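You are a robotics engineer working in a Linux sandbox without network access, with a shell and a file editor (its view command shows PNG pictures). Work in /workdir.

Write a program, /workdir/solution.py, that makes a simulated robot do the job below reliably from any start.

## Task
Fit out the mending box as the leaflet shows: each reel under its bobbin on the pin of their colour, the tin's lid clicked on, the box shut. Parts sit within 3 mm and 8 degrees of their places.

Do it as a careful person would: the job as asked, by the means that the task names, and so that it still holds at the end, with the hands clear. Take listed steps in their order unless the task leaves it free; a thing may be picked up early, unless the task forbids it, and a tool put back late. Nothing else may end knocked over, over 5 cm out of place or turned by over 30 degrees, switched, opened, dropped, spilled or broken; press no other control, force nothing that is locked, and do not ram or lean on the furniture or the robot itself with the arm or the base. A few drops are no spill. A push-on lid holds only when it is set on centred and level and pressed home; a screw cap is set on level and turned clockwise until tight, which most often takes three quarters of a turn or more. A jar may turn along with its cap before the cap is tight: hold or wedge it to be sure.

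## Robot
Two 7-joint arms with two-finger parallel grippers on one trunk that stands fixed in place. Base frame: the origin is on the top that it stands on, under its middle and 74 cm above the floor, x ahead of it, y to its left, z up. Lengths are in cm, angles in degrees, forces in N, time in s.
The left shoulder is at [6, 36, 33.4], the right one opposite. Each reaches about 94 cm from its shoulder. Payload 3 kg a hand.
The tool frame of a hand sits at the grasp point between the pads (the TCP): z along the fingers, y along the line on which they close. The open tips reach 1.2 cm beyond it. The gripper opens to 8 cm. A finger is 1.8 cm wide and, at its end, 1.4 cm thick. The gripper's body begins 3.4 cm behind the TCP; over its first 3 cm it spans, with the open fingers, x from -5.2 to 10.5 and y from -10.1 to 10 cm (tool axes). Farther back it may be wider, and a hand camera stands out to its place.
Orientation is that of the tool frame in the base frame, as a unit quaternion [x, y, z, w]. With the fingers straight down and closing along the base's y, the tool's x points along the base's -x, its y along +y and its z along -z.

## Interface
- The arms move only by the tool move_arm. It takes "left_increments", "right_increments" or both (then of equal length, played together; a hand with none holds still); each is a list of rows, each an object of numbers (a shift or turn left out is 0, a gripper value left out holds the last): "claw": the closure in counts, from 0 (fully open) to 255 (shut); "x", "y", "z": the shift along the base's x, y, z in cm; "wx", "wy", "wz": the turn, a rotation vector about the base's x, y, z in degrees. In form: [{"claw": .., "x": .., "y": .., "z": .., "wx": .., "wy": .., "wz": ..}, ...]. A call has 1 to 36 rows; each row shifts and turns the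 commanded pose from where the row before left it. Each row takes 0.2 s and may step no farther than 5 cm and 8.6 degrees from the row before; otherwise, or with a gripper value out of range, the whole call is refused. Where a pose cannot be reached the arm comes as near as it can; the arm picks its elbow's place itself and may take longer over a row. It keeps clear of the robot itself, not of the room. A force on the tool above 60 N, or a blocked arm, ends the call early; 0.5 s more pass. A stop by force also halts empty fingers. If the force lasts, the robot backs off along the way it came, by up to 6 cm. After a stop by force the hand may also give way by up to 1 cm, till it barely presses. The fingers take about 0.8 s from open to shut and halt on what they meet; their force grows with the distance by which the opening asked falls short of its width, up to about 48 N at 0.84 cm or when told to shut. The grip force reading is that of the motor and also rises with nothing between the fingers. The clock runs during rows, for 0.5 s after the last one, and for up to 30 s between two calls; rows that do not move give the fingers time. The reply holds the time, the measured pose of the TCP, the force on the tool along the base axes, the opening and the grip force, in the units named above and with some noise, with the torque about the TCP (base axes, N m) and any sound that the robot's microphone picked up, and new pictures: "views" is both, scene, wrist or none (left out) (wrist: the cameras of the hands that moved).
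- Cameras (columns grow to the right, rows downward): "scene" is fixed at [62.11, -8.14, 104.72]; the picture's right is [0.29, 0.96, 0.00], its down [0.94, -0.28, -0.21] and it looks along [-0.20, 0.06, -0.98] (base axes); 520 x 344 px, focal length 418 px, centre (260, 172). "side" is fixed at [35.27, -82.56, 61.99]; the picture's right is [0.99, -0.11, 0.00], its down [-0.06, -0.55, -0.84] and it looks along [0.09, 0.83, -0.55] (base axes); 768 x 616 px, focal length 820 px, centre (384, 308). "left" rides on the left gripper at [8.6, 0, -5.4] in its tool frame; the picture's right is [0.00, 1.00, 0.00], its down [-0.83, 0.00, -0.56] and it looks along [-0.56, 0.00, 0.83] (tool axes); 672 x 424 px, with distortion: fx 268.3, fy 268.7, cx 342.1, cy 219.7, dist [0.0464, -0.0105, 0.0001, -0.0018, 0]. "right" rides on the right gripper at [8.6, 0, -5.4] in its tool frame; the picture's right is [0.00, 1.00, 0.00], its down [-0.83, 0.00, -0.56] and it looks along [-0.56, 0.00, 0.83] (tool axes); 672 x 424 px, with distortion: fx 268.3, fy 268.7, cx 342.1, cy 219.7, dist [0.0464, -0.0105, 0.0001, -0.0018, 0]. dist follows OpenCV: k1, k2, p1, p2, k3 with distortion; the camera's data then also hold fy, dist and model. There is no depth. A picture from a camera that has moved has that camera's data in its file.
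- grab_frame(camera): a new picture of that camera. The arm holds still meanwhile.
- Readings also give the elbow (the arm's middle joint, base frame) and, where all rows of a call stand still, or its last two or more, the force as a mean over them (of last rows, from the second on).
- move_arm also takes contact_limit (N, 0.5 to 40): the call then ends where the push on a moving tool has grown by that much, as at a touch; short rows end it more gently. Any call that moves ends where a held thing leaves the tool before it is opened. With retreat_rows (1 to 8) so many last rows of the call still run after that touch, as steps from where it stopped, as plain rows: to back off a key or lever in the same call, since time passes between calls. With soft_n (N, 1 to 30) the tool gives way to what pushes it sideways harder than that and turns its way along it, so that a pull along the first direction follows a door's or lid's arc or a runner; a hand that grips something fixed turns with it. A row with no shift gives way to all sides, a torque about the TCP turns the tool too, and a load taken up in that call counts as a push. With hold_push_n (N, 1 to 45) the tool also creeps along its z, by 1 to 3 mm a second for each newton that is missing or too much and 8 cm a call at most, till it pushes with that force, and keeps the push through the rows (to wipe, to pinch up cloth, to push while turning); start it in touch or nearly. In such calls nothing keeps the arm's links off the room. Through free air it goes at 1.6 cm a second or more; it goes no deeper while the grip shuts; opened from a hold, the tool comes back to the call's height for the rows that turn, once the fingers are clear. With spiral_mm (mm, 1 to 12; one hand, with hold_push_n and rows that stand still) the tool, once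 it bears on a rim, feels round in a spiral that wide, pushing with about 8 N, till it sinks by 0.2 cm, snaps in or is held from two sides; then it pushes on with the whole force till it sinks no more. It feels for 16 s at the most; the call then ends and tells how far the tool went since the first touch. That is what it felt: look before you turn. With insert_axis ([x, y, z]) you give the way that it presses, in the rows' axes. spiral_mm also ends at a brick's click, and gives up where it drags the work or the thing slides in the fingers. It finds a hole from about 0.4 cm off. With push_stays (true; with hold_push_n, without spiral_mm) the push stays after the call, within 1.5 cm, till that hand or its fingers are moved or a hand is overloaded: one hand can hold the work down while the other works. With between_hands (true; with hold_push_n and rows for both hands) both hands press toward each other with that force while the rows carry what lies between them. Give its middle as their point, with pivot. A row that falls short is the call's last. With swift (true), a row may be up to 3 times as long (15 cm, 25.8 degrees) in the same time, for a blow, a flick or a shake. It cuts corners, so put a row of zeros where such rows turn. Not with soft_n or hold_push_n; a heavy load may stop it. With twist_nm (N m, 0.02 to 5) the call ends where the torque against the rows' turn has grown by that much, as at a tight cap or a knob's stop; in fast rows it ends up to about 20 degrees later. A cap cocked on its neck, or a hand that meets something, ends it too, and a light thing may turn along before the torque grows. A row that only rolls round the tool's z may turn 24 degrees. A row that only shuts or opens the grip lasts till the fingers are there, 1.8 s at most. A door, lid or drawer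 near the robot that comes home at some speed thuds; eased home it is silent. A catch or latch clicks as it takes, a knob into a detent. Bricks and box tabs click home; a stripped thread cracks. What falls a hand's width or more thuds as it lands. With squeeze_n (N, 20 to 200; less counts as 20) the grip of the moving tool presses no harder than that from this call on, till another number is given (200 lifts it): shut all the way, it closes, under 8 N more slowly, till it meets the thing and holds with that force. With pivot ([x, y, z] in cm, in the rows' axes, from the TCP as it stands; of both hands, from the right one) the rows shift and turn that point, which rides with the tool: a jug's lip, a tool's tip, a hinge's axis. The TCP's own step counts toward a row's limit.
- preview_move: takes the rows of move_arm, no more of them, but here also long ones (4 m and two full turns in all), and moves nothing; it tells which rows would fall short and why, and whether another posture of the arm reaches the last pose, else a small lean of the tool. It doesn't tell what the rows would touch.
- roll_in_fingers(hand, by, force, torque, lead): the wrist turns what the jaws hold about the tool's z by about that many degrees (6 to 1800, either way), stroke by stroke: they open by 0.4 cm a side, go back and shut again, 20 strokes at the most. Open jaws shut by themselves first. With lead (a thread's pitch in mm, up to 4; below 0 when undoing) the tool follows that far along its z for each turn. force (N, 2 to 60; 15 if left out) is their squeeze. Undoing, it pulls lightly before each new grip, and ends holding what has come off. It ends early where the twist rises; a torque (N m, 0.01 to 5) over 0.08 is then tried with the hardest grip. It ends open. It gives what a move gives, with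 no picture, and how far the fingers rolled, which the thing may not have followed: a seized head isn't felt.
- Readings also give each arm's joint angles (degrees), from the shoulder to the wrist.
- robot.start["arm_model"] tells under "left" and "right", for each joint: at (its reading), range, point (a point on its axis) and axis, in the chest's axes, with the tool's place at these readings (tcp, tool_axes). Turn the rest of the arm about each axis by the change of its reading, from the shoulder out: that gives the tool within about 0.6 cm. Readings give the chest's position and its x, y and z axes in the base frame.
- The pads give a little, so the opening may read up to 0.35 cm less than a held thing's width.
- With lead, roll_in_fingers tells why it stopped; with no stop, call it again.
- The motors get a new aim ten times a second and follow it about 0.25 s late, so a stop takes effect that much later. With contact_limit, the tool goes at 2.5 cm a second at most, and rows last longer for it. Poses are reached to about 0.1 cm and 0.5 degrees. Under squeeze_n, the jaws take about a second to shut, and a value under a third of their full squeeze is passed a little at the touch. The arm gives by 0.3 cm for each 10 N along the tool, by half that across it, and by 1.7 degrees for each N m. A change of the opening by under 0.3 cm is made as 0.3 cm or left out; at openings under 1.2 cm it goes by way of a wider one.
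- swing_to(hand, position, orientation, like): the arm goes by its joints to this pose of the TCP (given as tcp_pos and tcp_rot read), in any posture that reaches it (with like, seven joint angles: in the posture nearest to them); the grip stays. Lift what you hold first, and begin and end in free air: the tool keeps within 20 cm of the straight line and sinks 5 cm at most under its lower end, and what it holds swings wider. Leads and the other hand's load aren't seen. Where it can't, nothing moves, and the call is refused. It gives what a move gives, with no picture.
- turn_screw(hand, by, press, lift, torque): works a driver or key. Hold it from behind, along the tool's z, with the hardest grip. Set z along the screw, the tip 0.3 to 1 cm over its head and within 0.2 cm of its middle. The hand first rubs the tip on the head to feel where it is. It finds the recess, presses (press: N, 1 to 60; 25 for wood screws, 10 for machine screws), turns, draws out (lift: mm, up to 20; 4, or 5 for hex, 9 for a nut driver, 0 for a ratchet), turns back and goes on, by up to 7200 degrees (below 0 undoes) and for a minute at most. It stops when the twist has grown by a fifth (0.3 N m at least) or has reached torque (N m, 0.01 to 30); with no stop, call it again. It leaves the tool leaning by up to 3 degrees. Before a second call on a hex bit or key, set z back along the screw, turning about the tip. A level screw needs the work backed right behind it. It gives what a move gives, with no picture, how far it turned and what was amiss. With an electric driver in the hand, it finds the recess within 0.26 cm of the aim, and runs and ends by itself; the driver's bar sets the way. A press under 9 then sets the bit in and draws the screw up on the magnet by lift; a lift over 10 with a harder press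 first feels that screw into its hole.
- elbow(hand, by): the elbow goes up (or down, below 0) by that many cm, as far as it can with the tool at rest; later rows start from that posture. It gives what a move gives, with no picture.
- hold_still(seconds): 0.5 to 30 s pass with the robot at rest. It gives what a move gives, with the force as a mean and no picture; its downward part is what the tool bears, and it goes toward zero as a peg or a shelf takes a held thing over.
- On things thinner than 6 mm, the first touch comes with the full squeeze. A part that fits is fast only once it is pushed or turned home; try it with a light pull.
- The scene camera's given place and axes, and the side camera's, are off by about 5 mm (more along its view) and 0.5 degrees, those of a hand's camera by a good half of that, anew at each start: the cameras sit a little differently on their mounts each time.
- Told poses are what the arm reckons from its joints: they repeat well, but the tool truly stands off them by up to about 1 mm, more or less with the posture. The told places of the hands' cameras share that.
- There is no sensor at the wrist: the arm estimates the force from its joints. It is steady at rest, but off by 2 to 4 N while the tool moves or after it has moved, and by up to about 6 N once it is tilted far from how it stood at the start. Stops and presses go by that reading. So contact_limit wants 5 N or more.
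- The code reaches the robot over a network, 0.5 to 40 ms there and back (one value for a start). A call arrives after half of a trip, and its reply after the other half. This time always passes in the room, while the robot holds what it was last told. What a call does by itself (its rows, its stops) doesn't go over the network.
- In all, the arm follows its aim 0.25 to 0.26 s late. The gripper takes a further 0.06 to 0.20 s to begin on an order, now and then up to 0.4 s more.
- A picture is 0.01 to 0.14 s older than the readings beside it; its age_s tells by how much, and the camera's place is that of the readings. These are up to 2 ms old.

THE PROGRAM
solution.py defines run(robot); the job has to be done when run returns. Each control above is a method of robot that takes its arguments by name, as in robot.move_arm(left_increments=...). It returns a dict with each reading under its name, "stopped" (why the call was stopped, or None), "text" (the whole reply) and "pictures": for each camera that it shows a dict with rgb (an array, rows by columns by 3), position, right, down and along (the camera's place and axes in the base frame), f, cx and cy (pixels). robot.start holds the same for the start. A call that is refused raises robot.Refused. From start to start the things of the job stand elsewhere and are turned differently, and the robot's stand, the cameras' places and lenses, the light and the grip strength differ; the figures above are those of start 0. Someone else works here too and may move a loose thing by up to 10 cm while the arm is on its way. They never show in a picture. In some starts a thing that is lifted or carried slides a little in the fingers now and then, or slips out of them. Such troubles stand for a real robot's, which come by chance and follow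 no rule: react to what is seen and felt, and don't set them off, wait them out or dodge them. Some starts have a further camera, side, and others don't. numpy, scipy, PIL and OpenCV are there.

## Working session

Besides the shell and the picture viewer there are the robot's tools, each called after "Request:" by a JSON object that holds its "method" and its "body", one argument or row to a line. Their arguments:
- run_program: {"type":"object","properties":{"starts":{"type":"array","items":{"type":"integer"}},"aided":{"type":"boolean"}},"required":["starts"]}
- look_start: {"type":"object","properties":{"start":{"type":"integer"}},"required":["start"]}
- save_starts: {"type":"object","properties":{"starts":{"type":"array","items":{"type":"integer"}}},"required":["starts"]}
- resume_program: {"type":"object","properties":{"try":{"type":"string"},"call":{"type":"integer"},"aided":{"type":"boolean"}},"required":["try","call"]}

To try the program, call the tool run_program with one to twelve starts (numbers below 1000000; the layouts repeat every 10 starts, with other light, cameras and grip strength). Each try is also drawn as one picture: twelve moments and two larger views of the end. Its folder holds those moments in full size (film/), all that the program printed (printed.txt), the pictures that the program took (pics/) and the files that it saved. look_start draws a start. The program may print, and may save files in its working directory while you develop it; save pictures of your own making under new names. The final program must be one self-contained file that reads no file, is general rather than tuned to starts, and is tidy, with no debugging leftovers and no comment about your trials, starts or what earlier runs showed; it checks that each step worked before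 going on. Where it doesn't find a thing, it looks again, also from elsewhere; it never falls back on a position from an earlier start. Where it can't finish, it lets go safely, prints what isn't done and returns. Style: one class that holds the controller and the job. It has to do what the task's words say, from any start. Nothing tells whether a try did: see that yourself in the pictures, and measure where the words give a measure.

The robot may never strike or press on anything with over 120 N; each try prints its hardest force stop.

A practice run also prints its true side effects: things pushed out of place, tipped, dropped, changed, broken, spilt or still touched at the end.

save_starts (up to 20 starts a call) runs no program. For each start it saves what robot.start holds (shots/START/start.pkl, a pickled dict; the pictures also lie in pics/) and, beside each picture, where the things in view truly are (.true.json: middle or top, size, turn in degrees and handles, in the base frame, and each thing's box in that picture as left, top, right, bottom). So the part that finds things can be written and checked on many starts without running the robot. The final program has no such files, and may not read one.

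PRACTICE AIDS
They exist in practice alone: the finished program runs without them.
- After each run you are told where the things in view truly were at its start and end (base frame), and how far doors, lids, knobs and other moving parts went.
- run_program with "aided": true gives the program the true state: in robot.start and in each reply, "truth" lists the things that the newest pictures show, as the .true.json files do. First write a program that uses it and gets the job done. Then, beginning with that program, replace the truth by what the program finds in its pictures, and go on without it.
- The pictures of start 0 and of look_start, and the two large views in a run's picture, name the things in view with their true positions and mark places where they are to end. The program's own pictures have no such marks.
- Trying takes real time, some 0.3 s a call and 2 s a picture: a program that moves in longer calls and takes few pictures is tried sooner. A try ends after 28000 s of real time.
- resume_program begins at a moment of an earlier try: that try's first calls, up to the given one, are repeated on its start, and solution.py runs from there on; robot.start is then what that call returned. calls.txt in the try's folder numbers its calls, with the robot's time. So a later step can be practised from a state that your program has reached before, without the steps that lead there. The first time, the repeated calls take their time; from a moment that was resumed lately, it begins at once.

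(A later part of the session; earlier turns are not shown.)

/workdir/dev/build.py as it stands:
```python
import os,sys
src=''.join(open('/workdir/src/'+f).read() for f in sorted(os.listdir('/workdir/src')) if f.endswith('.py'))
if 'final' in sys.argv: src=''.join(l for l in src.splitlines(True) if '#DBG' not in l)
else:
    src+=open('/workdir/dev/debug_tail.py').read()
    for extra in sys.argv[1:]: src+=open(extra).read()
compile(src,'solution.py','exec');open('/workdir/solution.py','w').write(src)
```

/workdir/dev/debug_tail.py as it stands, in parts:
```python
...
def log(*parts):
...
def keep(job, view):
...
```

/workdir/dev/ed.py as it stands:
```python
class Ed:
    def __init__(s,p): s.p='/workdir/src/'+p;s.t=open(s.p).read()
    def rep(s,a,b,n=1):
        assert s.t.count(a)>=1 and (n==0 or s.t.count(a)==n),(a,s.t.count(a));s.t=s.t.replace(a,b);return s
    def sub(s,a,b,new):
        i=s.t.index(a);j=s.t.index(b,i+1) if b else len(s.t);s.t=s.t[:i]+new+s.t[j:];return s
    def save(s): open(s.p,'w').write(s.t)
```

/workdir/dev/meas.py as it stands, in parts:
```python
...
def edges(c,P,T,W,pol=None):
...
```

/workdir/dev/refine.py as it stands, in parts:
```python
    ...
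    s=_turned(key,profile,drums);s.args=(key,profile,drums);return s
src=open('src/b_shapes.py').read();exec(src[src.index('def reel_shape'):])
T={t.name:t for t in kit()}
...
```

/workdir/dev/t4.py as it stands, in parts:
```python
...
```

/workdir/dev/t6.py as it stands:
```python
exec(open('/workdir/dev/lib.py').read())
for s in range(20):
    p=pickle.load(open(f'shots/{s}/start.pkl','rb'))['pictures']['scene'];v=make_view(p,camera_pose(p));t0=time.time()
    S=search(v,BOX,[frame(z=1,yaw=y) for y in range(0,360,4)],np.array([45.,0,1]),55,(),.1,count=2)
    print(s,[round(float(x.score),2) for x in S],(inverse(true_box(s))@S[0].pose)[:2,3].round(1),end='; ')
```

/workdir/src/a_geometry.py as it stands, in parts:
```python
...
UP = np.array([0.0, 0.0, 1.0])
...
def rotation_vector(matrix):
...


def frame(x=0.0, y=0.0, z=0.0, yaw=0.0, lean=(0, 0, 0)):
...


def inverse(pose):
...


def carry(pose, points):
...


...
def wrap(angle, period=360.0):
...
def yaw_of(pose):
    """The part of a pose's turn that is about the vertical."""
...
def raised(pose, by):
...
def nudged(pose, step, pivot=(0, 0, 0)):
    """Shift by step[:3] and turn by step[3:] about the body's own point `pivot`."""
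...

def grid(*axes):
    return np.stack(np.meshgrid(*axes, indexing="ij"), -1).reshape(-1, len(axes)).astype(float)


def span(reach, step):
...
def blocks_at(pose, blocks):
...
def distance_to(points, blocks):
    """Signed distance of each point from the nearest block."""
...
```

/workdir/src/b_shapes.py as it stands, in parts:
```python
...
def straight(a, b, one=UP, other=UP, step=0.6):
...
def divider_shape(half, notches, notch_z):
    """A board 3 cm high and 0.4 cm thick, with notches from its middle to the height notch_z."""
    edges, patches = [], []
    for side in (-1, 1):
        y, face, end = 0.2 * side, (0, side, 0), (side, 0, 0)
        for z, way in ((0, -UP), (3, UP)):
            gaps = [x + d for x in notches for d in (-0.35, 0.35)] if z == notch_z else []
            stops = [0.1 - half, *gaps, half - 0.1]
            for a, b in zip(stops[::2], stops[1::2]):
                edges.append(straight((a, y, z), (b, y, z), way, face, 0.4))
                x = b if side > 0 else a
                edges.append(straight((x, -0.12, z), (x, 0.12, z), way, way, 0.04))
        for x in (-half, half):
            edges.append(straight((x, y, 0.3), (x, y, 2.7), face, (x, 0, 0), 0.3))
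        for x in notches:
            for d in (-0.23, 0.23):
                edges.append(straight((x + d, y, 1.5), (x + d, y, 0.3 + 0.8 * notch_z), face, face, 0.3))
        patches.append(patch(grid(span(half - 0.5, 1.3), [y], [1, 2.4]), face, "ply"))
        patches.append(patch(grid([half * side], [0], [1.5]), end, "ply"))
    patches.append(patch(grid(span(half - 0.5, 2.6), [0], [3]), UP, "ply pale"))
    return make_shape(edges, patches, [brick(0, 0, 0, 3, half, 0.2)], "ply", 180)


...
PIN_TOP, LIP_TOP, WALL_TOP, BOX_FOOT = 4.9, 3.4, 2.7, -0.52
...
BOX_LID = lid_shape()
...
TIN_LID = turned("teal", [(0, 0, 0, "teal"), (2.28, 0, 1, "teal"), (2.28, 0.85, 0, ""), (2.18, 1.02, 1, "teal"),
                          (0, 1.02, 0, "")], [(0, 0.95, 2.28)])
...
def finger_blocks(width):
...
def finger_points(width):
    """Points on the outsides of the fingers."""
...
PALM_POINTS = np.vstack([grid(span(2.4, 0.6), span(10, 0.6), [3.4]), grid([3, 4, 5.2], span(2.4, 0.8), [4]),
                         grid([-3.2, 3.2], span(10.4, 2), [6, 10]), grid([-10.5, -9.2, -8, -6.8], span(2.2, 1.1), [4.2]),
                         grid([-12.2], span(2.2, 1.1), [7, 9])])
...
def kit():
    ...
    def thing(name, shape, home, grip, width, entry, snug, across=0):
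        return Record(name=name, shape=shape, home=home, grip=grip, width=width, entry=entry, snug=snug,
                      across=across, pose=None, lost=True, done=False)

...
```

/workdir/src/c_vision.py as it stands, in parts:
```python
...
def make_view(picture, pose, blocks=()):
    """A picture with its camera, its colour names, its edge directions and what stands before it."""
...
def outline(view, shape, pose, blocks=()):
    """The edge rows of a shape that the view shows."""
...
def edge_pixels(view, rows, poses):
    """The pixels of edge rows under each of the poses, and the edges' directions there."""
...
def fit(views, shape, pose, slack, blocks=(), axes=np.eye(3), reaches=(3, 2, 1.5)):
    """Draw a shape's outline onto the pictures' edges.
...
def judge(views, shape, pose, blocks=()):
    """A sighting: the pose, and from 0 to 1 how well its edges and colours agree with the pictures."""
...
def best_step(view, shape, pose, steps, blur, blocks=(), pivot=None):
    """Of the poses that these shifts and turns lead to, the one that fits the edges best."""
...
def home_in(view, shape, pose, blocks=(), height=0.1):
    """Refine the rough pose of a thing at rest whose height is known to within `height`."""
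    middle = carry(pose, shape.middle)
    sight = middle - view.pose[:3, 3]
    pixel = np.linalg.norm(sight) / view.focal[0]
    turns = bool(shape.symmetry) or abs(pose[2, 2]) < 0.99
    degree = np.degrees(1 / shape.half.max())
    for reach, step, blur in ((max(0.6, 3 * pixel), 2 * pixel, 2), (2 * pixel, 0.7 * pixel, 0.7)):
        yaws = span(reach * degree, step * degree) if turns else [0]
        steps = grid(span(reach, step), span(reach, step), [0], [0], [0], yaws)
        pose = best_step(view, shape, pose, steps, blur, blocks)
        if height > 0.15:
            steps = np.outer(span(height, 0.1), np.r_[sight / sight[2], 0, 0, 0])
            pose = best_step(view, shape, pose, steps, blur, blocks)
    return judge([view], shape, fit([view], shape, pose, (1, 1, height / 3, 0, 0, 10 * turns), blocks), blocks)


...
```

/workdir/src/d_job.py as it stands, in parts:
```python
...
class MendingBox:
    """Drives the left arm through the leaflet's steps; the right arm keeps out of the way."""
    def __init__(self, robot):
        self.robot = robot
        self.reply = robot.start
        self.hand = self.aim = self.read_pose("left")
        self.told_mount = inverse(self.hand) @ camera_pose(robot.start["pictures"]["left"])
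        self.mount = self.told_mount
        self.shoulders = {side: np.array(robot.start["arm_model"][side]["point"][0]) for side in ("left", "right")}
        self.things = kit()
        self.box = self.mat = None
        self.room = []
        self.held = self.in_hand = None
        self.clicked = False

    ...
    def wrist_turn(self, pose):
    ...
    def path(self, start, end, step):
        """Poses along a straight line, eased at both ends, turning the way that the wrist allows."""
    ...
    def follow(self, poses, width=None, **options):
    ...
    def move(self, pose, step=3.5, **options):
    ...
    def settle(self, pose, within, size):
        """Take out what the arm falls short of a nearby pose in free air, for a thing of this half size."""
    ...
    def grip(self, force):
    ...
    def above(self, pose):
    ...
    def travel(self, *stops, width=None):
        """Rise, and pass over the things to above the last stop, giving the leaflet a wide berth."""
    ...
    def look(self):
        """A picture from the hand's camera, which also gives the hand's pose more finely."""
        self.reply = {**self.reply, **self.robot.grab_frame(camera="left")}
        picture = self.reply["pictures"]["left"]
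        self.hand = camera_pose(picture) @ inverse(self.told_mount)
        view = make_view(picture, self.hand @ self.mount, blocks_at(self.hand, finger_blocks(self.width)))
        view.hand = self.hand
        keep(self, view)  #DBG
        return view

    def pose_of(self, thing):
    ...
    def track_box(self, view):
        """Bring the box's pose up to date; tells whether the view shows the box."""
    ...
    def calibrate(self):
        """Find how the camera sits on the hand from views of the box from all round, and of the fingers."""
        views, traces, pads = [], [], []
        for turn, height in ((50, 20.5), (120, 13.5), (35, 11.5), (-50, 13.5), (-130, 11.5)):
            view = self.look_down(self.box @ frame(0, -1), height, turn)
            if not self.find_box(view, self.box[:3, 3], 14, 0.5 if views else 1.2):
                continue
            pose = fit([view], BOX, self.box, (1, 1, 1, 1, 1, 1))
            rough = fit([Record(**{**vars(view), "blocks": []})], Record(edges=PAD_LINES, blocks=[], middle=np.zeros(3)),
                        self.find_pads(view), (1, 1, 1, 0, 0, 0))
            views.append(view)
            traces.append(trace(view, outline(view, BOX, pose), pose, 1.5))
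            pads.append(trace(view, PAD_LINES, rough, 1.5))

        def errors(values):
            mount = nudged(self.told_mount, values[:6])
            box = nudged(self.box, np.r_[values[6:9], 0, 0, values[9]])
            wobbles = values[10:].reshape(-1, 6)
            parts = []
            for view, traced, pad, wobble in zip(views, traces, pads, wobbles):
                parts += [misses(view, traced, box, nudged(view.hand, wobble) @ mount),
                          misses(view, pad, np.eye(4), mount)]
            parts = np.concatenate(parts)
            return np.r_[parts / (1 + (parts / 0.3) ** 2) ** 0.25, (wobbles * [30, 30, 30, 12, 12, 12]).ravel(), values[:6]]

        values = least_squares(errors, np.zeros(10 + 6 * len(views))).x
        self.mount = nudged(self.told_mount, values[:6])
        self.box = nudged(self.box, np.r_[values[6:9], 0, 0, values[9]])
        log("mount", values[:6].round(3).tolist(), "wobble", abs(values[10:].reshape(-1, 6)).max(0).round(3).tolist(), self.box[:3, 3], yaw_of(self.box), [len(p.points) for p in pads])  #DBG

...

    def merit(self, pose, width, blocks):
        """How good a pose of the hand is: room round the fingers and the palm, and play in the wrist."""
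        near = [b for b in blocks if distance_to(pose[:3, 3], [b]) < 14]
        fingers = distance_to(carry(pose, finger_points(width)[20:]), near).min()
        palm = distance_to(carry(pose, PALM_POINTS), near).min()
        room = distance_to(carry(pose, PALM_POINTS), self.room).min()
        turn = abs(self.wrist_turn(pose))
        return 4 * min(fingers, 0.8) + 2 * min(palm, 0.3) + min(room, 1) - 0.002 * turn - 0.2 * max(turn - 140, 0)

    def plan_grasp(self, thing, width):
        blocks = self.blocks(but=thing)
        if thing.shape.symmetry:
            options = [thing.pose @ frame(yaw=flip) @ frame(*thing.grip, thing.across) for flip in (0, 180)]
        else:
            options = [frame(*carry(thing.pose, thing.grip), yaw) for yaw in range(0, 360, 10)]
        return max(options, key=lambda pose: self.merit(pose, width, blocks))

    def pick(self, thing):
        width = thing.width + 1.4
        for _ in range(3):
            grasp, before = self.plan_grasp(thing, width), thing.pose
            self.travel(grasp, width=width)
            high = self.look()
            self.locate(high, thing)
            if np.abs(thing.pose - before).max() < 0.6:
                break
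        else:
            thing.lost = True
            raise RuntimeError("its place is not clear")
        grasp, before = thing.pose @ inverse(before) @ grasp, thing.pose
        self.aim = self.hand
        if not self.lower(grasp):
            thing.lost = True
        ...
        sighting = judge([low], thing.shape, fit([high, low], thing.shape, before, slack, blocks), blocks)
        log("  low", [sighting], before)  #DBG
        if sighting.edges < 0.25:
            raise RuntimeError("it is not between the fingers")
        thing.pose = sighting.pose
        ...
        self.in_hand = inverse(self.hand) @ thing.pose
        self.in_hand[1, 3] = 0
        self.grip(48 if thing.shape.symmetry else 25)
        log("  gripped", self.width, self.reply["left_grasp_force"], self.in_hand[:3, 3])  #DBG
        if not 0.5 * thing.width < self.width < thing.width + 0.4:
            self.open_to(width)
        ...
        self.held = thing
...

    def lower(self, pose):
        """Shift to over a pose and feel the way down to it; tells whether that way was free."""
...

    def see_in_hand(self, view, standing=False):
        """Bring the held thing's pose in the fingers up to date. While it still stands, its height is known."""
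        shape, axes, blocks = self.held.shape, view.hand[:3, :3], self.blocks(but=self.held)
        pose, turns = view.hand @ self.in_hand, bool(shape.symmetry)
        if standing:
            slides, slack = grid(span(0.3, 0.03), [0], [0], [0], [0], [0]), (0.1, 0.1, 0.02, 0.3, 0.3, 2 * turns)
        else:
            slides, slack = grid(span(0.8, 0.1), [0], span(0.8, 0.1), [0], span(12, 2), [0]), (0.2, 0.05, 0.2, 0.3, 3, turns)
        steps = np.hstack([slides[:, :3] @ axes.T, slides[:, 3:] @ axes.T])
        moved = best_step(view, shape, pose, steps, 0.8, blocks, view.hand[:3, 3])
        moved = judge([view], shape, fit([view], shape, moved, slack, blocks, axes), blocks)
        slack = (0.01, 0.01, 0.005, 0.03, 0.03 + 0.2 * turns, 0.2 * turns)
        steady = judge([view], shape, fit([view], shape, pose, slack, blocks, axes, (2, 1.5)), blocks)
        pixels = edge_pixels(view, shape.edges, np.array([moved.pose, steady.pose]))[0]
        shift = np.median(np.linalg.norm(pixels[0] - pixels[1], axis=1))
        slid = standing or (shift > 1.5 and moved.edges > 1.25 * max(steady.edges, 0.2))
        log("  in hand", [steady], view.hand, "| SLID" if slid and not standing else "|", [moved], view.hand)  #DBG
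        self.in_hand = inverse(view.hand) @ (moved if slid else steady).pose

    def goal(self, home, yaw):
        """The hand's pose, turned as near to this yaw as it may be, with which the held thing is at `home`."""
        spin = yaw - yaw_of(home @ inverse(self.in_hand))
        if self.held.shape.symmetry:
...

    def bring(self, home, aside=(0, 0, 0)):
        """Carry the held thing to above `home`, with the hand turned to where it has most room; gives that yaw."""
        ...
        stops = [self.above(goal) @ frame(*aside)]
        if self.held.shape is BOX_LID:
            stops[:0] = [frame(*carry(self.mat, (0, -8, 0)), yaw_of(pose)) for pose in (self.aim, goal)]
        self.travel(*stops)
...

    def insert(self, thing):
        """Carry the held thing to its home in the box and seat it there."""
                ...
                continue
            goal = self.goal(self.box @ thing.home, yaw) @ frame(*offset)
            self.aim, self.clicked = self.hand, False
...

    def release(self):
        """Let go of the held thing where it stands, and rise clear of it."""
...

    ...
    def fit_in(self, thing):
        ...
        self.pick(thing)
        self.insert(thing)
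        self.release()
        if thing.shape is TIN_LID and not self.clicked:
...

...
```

View /workdir/dev/b.png

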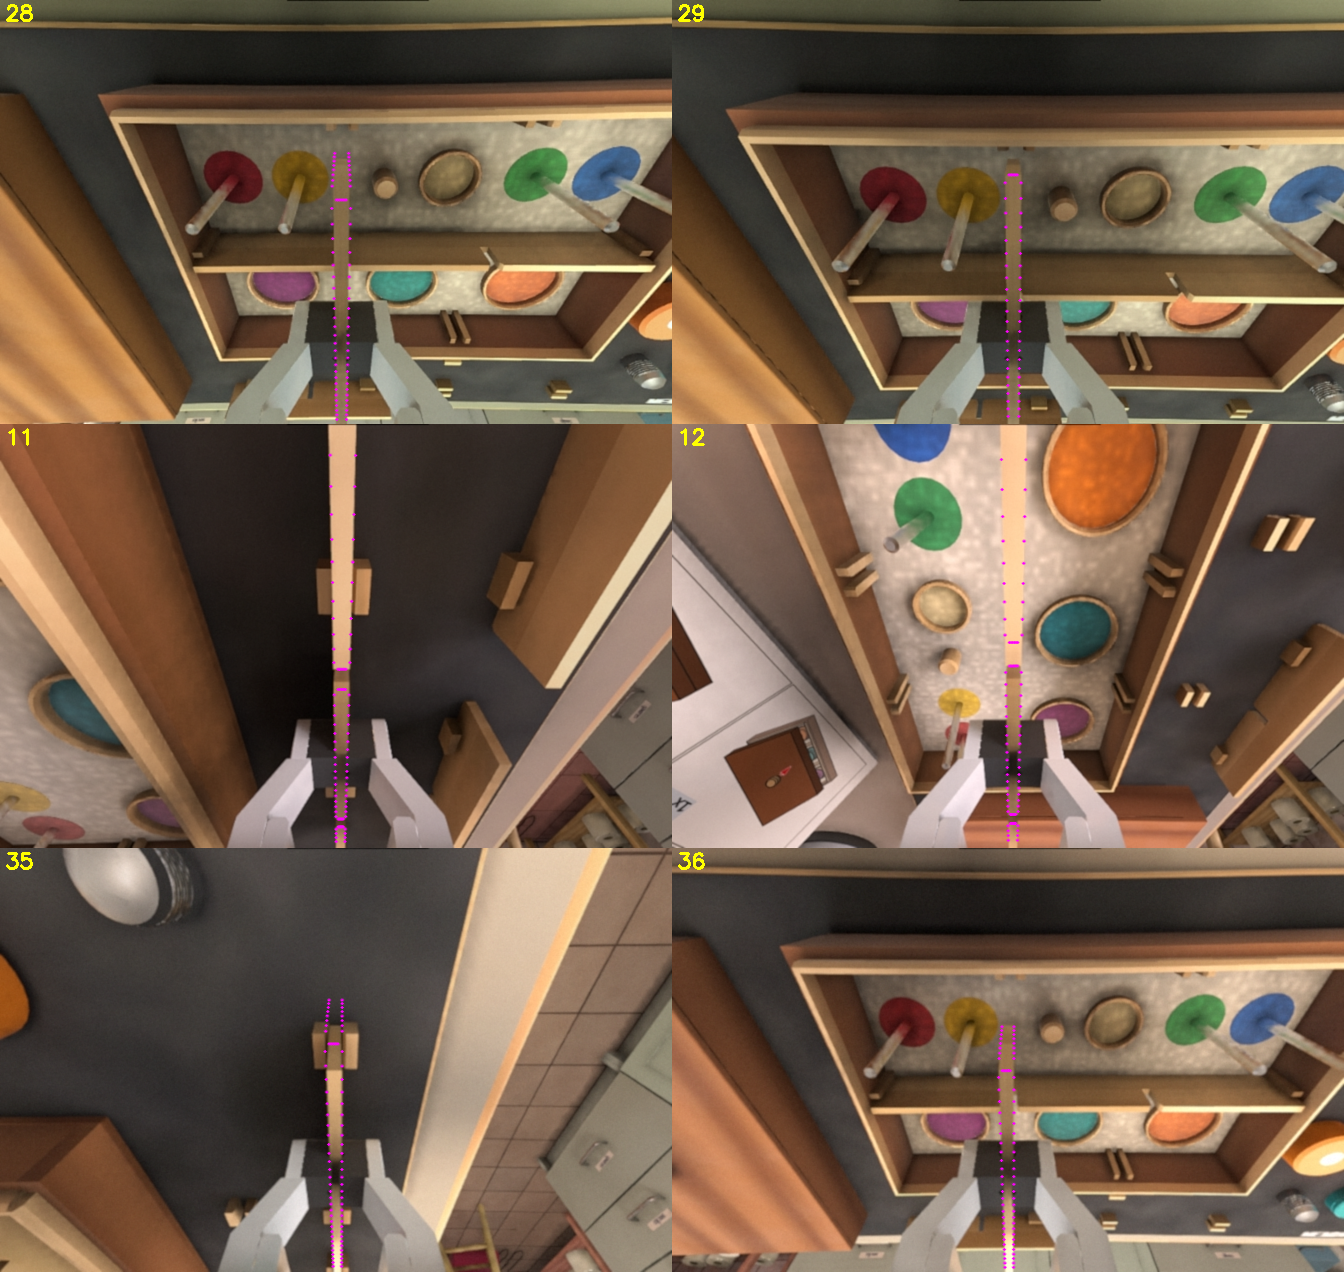

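```bash
cd /workdir && cp -r src old/src2 && cat > /tmp/e1.py <<'EOF'
exec(open('/workdir/dev/ed.py').read())
Ed('b_shapes.py').rep('''                edges.append(straight((a, y, z), (b, y, z), way, face, 0.4))
                x = b if side > 0 else a
                edges.append(straight((x, -0.12, z), (x, 0.12, z), way, way, 0.04))
''','''                edges.append(straight((a, y, z), (b, y, z), way, face, 0.4))
''').rep('''                      across=across, pose=None''','''                      across=across, board="divider" in name, pose=None''').save()
Ed('c_vision.py').rep('''    for reach, step, blur in ((max(0.6, 3 * pixel), 2 * pixel, 2), (2 * pixel, 0.7 * pixel, 0.7)):
''','''    stages = [(max(0.6, 3 * pixel), 2 * pixel, 2), (2 * pixel, 0.7 * pixel, 0.7)]
    if shape.half[1] > 5:
        stages.insert(0, (2.5, 4 * pixel, 3))
    for reach, step, blur in stages:
''').save()
e=Ed('d_job.py')
e.rep('''        self.box = self.mat = None
''','''        self.box = self.mat = self.view = None
''')
e.rep('''        view = make_view(picture, self.hand @ self.mount, blocks_at(self.hand, finger_blocks(self.width)))
        view.hand = self.hand
        keep(self, view)  #DBG
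        return view
''','''        self.view = make_view(picture, self.hand @ self.mount, blocks_at(self.hand, finger_blocks(self.width)))
        self.view.hand = self.hand
        keep(self, self.view)  #DBG
        return self.view
''')
e.rep('''    def pick(self, thing):
''','''    def vantage(self, thing, grasp, width):
        """Above a grasp, turned from it no more than it takes to see the thing well; a board never edge-on."""
        turns = (0, 60, -60, 120, -120, 180)[thing.board:6 - thing.board]
        poses = [self.above(frame(*grasp[:3, 3], yaw_of(grasp) + turn)) for turn in turns]
        poses = [pose for pose in poses if self.comfort(pose) > 0.2] or poses
        blocks, counts = self.blocks(but=thing), []
        for pose in poses:
            view = changed(self.view, pose=pose @ self.mount, blocks=blocks_at(pose, finger_blocks(width)))
            counts.append(len(outline(view, thing.shape, thing.pose, blocks)))
        log("  vantage", counts)  #DBG
        return next(pose for pose, count in zip(poses, counts) if count >= 0.7 * max(counts))

    def pick(self, thing):
''')
e.rep('''            self.travel(grasp, width=width)
''','''            self.travel(self.vantage(thing, grasp, width), width=width)
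''')
e.sub('    def merit(self','    def plan_grasp','''    def comfort(self, pose):
        """Up to 1, how far a pose of the hand keeps from the room and from the ends of the wrist's range."""
        room = distance_to(carry(pose, PALM_POINTS), self.room).min()
        turn = abs(self.wrist_turn(pose))
        return min(room, 1) - 0.002 * turn - 0.2 * max(turn - 140, 0)

    def merit(self, pose, width, blocks):
        """How good a pose of the hand is: room round the fingers and the palm, and comfort."""
        near = [b for b in blocks if distance_to(pose[:3, 3], [b]) < 14]
        fingers = distance_to(carry(pose, finger_points(width)[20:]), near).min()
        palm = distance_to(carry(pose, PALM_POINTS), near).min()
        return 4 * min(fingers, 0.8) + 2 * min(palm, 0.3) + self.comfort(pose)

''')
e.rep('''fit([Record(**{**vars(view), "blocks": []})], Record''','''fit([changed(view, blocks=[])], Record''')
e.rep('''        if sighting.edges < 0.25:
            raise RuntimeError("it is not between''','''        if sighting.seen > 30 and sighting.edges < 0.25:
            raise RuntimeError("it is not between''')
e.rep('log("  low", [sighting], before)','log("  low", sighting.seen, [sighting], before)')
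e.rep('self.grip(48 if thing.shape.symmetry else 25)','self.grip(200 if thing.shape.symmetry else 25)')
e.sub('    def see_in_hand','    def goal','''    def see_in_hand(self, view, standing=False):
        """Bring the held thing's pose in the fingers up to date. While it still stands, its height is known."""
        shape, axes, blocks = self.held.shape, view.hand[:3, :3], self.blocks(but=self.held)
        pose, turns = view.hand @ self.in_hand, bool(shape.symmetry)
        slack = (0.01, 0.01, 0.005, 0.03, 0.03, 0.2 * turns)
        sighting = steady = judge([view], shape, fit([view], shape, pose, slack, blocks, axes, (2, 1.5)), blocks)
        if not self.held.board:
            if standing:
                slides, slack = grid(span(0.3, 0.03), [0], [0], [0], [0], [0]), (0.1, 0.1, 0.02, 0.3, 0.3, 2 * turns)
            else:
                slides, slack = grid(span(0.8, 0.1), [0], span(0.8, 0.1), [0], span(12, 2), [0]), (0.2, 0.05, 0.2, 0.3, 3, turns)
            steps = np.hstack([slides[:, :3] @ axes.T, slides[:, 3:] @ axes.T])
            moved = best_step(view, shape, pose, steps, 0.8, blocks, view.hand[:3, 3])
            moved = judge([view], shape, fit([view], shape, moved, slack, blocks, axes), blocks)
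            pixels = edge_pixels(view, shape.edges, np.array([moved.pose, steady.pose]))[0]
            shift = np.median(np.linalg.norm(pixels[0] - pixels[1], axis=1))
            if standing or (shift > 1.5 and moved.edges > 1.25 * max(steady.edges, 0.2)):
                sighting = moved
        log("  in hand", [steady], view.hand, *(["| SLID" * (not standing) or "|", [sighting], view.hand] * (sighting is not steady)))  #DBG
        self.in_hand = inverse(view.hand) @ sighting.pose

''')
e.rep("0.03, 0.03, 0.2 * turns)","0.03, 0.03 + 0.2 * (shape is BOX_LID), 0.2 * turns)")
e.rep('''        self.in_hand[1, 3] = 0
''','''        self.in_hand[1, 3] = 0
        if thing.board:
            self.in_hand = frame(yaw=-wrap(yaw_of(self.in_hand), 180)) @ self.in_hand
''')
e.sub('    def insert(self','    def release','''    def hover(self, thing):
        """Carry the held thing to over its home, wherever the box now is; gives the hand's yaw there."""
        for _ in range(3):
            before = self.box
            yaw = self.bring(before @ thing.home, (1.0, 0, 3) if thing.shape is BOX_LID else (0, 0, 0))
            view = self.look()
            self.see_in_hand(view)
            if not self.track_box(view):
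                break
            if np.abs((self.box - before) @ thing.home).max() < 0.8:
                self.aim = self.hand
                return yaw
        raise RuntimeError("the box is no longer where it was")

    def push_home(self, goal, snug):
        """Go down to the goal by feel, and push on from within `snug` of it; gives how far above it the hand ends."""
        self.move(raised(goal, -0.3), 0.25, contact_limit=8)
        log("  inserted", (inverse(goal) @ self.hand)[:3, 3], self.reply["left_ft_force"], self.width)  #DBG
        if 0.1 < self.hand[2, 3] - goal[2, 3] < snug:
            self.move(raised(goal, -1.0), 0.2, contact_limit=22)
            log("  pushed", (inverse(goal) @ self.hand)[:3, 3], self.reply["left_ft_force"], self.width)  #DBG
        return self.hand[2, 3] - goal[2, 3]

    def slot_in(self, thing):
        """Dip one end of a divider into the box and bring it up to the wall; then level it and slide it down."""
        goal = self.goal(self.box @ thing.home, self.hover(thing))
        goal = self.goal(self.box @ thing.home, yaw_of(goal))
        corner = self.in_hand[:3, 3] - [thing.shape.half[0], 0, 0]

        def dipped(inward, height, rise):
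            pitch = -np.degrees(rise / (2 * thing.shape.half[0]))
            return nudged(goal, np.r_[inward * goal[:3, 0] + height * UP, pitch * goal[:3, 1]], corner)

        start = dipped(0.45, LIP_TOP + 0.35, 1.0)
        if self.lower(start):
            self.settle(start, 0.07, thing.shape.half[0])
            stops = [self.aim, dipped(0.45, 2.85, 1.0), dipped(-0.14, 2.85, 1.0), dipped(-0.18, 2.85, 0.5),
                     dipped(-0.22, 2.85, 0), dipped(-0.17, 2.75, 0)]
            if self.follow([pose for a, b in zip(stops, stops[1:]) for pose in self.path(a, b, 0.25)], contact_limit=14):
                self.track_box(self.look())
                goal = self.goal(self.box @ thing.home, yaw_of(goal))
                log("  level", (inverse(goal) @ self.hand)[:3, 3], rotation_vector(inverse(goal) @ self.hand))  #DBG
                goal = goal @ frame(x=(inverse(goal) @ self.hand)[0, 3])
                self.settle(raised(goal, 2.75), 0.08, thing.shape.half[0])
                if self.push_home(goal, thing.snug) < 0.4:
                    return
        raise RuntimeError("it did not go into its place")

    def insert(self, thing):
        """Seat the held thing straight down on its pin, in its ring or on its rim."""
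        for offset in ((0, 0), (0, 0), (0.15, 0), (-0.15, 0)):
            yaw = self.hover(thing)
            goal = self.goal(self.box @ thing.home, yaw) @ frame(*offset)
            self.clicked = False
            if self.lower(raised(goal, thing.entry + 0.35)):
                self.see_in_hand(self.look())
                goal = self.goal(self.box @ thing.home, yaw) @ frame(*offset)
                self.settle(raised(goal, thing.entry + 0.3), 0.06, thing.shape.half.max())
                self.push_home(goal, 0 if thing.shape is TIN_LID else thing.snug)
                self.see_in_hand(self.look())
                proud = (inverse(self.box @ thing.home) @ self.pose_of(thing))[2, 3]
                if proud < (thing.snug if thing.shape is TIN_LID else 0.22):
                    return
            self.move(self.above(self.aim), 1.0)
        raise RuntimeError("it did not go into its place")

''')
e.rep('''        goal = self.goal(self.box @ thing.home, self.hover(thing))
        goal = self.goal(self.box @ thing.home, yaw_of(goal))
''','''        yaw = self.hover(thing)
        goal = self.goal(self.box @ thing.home, yaw)
''').rep("goal = self.goal(self.box @ thing.home, yaw_of(goal))","goal = self.goal(self.box @ thing.home, yaw)")
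e.rep('''        if self.held.shape is BOX_LID:
            stops''','''        if self.held.shape is BOX_LID and abs(wrap(yaw_of(goal) - yaw_of(self.aim))) > 10:
            stops''')
e.rep('''        self.insert(thing)
''','''        if thing.board:
            self.slot_in(thing)
        else:
            self.insert(thing)
''')
e.save()
Ed('a_geometry.py').rep('''def grid(*axes):''','''def changed(record, **fields):
    return Record(**{**vars(record), **fields})


def grid(*axes):''').save()
EOF
python3 /tmp/e1.py && python3 dev/t4.py runs/006_start6 5 6 7 8 | head -5; python3 dev/t4.py runs/006_start12 5 6 7 8 | head -4; python3 dev/t6.py | tail -22
cat > dev/x_dividers.py <<'EOF'


_run = MendingBox.work_on
def _only(self, thing):
    if thing.board: _run(self, thing)
MendingBox.work_on = _only
EOF
```

```text
box's lid 6.3s 0.77[-27.   -4.9] 0.07[-23.7  -4.9] 0.01[-23.3  -5.2]
long divider 3.0s 0.89[39.  -2.8] 0.89[39.  -4.8] 0.88[39.  -7.7] 0.87[39.  -1.3] 0.57[ 39.  -15.5]
first short divider 2.1s 0.63[ 11.2 -18.5] 0.61[ -7.2 -18.5] 0.45[ -6.8 -18.5] 0.32[ 39. -22.] 0.14[ -8.  -25.3]
second short divider 2.3s 0.61[ -7.2 -18.5] 0.45[ -6.8 -18.5] 0.32[ 39. -22.] 0.14[ -8.  -25.3]
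tin's lid 0.7s 0.72[ 27.5 -14.1] 0.36[ 27.  -14.5]
box's lid 6.7s 0.74[-27.  -5.] 0.04[-24.   -4.7]
long divider 3.1s 0.89[39.  -7.4] 0.87[39.  -0.9] 0.85[39.  -4.4] 0.56[ -0. -13.] 0.39[ 39. -17.]
first short divider 2.2s 0.63[ 11.2 -18.5] 0.55[ -7.2 -18.5] 0.44[ -6.8 -18.5]
second short divider 2.1s 0.55[ -7.2 -18.5] 0.44[ -6.8 -18.5]
0 [0.37, 0.36] [-0.8  0.7]; 1 [0.47, 0.47] [0.3 0.3]; 2 [0.54, 0.53] [-0.2 -0.9]; 3 [0.54, 0.54] [-0.6  0.5]; 4 [0.48, 0.48] [0.2 0.1]; 5 [0.43, 0.42] [ 0.5 -0.1]; 6 [0.52, 0.51] [0.9 0.1]; 7 [0.51, 0.51] [0.5 1.3]; 8 [0.37, 0.37] [0.8 0.1]; 9 [0.43, 0.42] [-1.2  0.1]; 10 [0.19, 0.19] [1.  0.6]; 11 [0.51, 0.51] [-0.2  0.8]; 12 [0.55, 0.55] [-1.1 -0.4]; 13 [0.5, 0.5] [-0.   0.4]; 14 [0.34, 0.34] [-0.2 -0.1]; 15 [0.51, 0.51] [-0.4  0.3]; 16 [0.47, 0.47] [ 0.1 -1.7]; 17 [0.44, 0.43] [0.1 0.1]; 18 [0.5, 0.49] [-0.1 -0.1]; 19 [0.44, 0.44] [-0.6 -0.3]; 
```

```bash
cd /workdir && python3 dev/build.py dev/x_dividers.py
```

```text
(no output)
```

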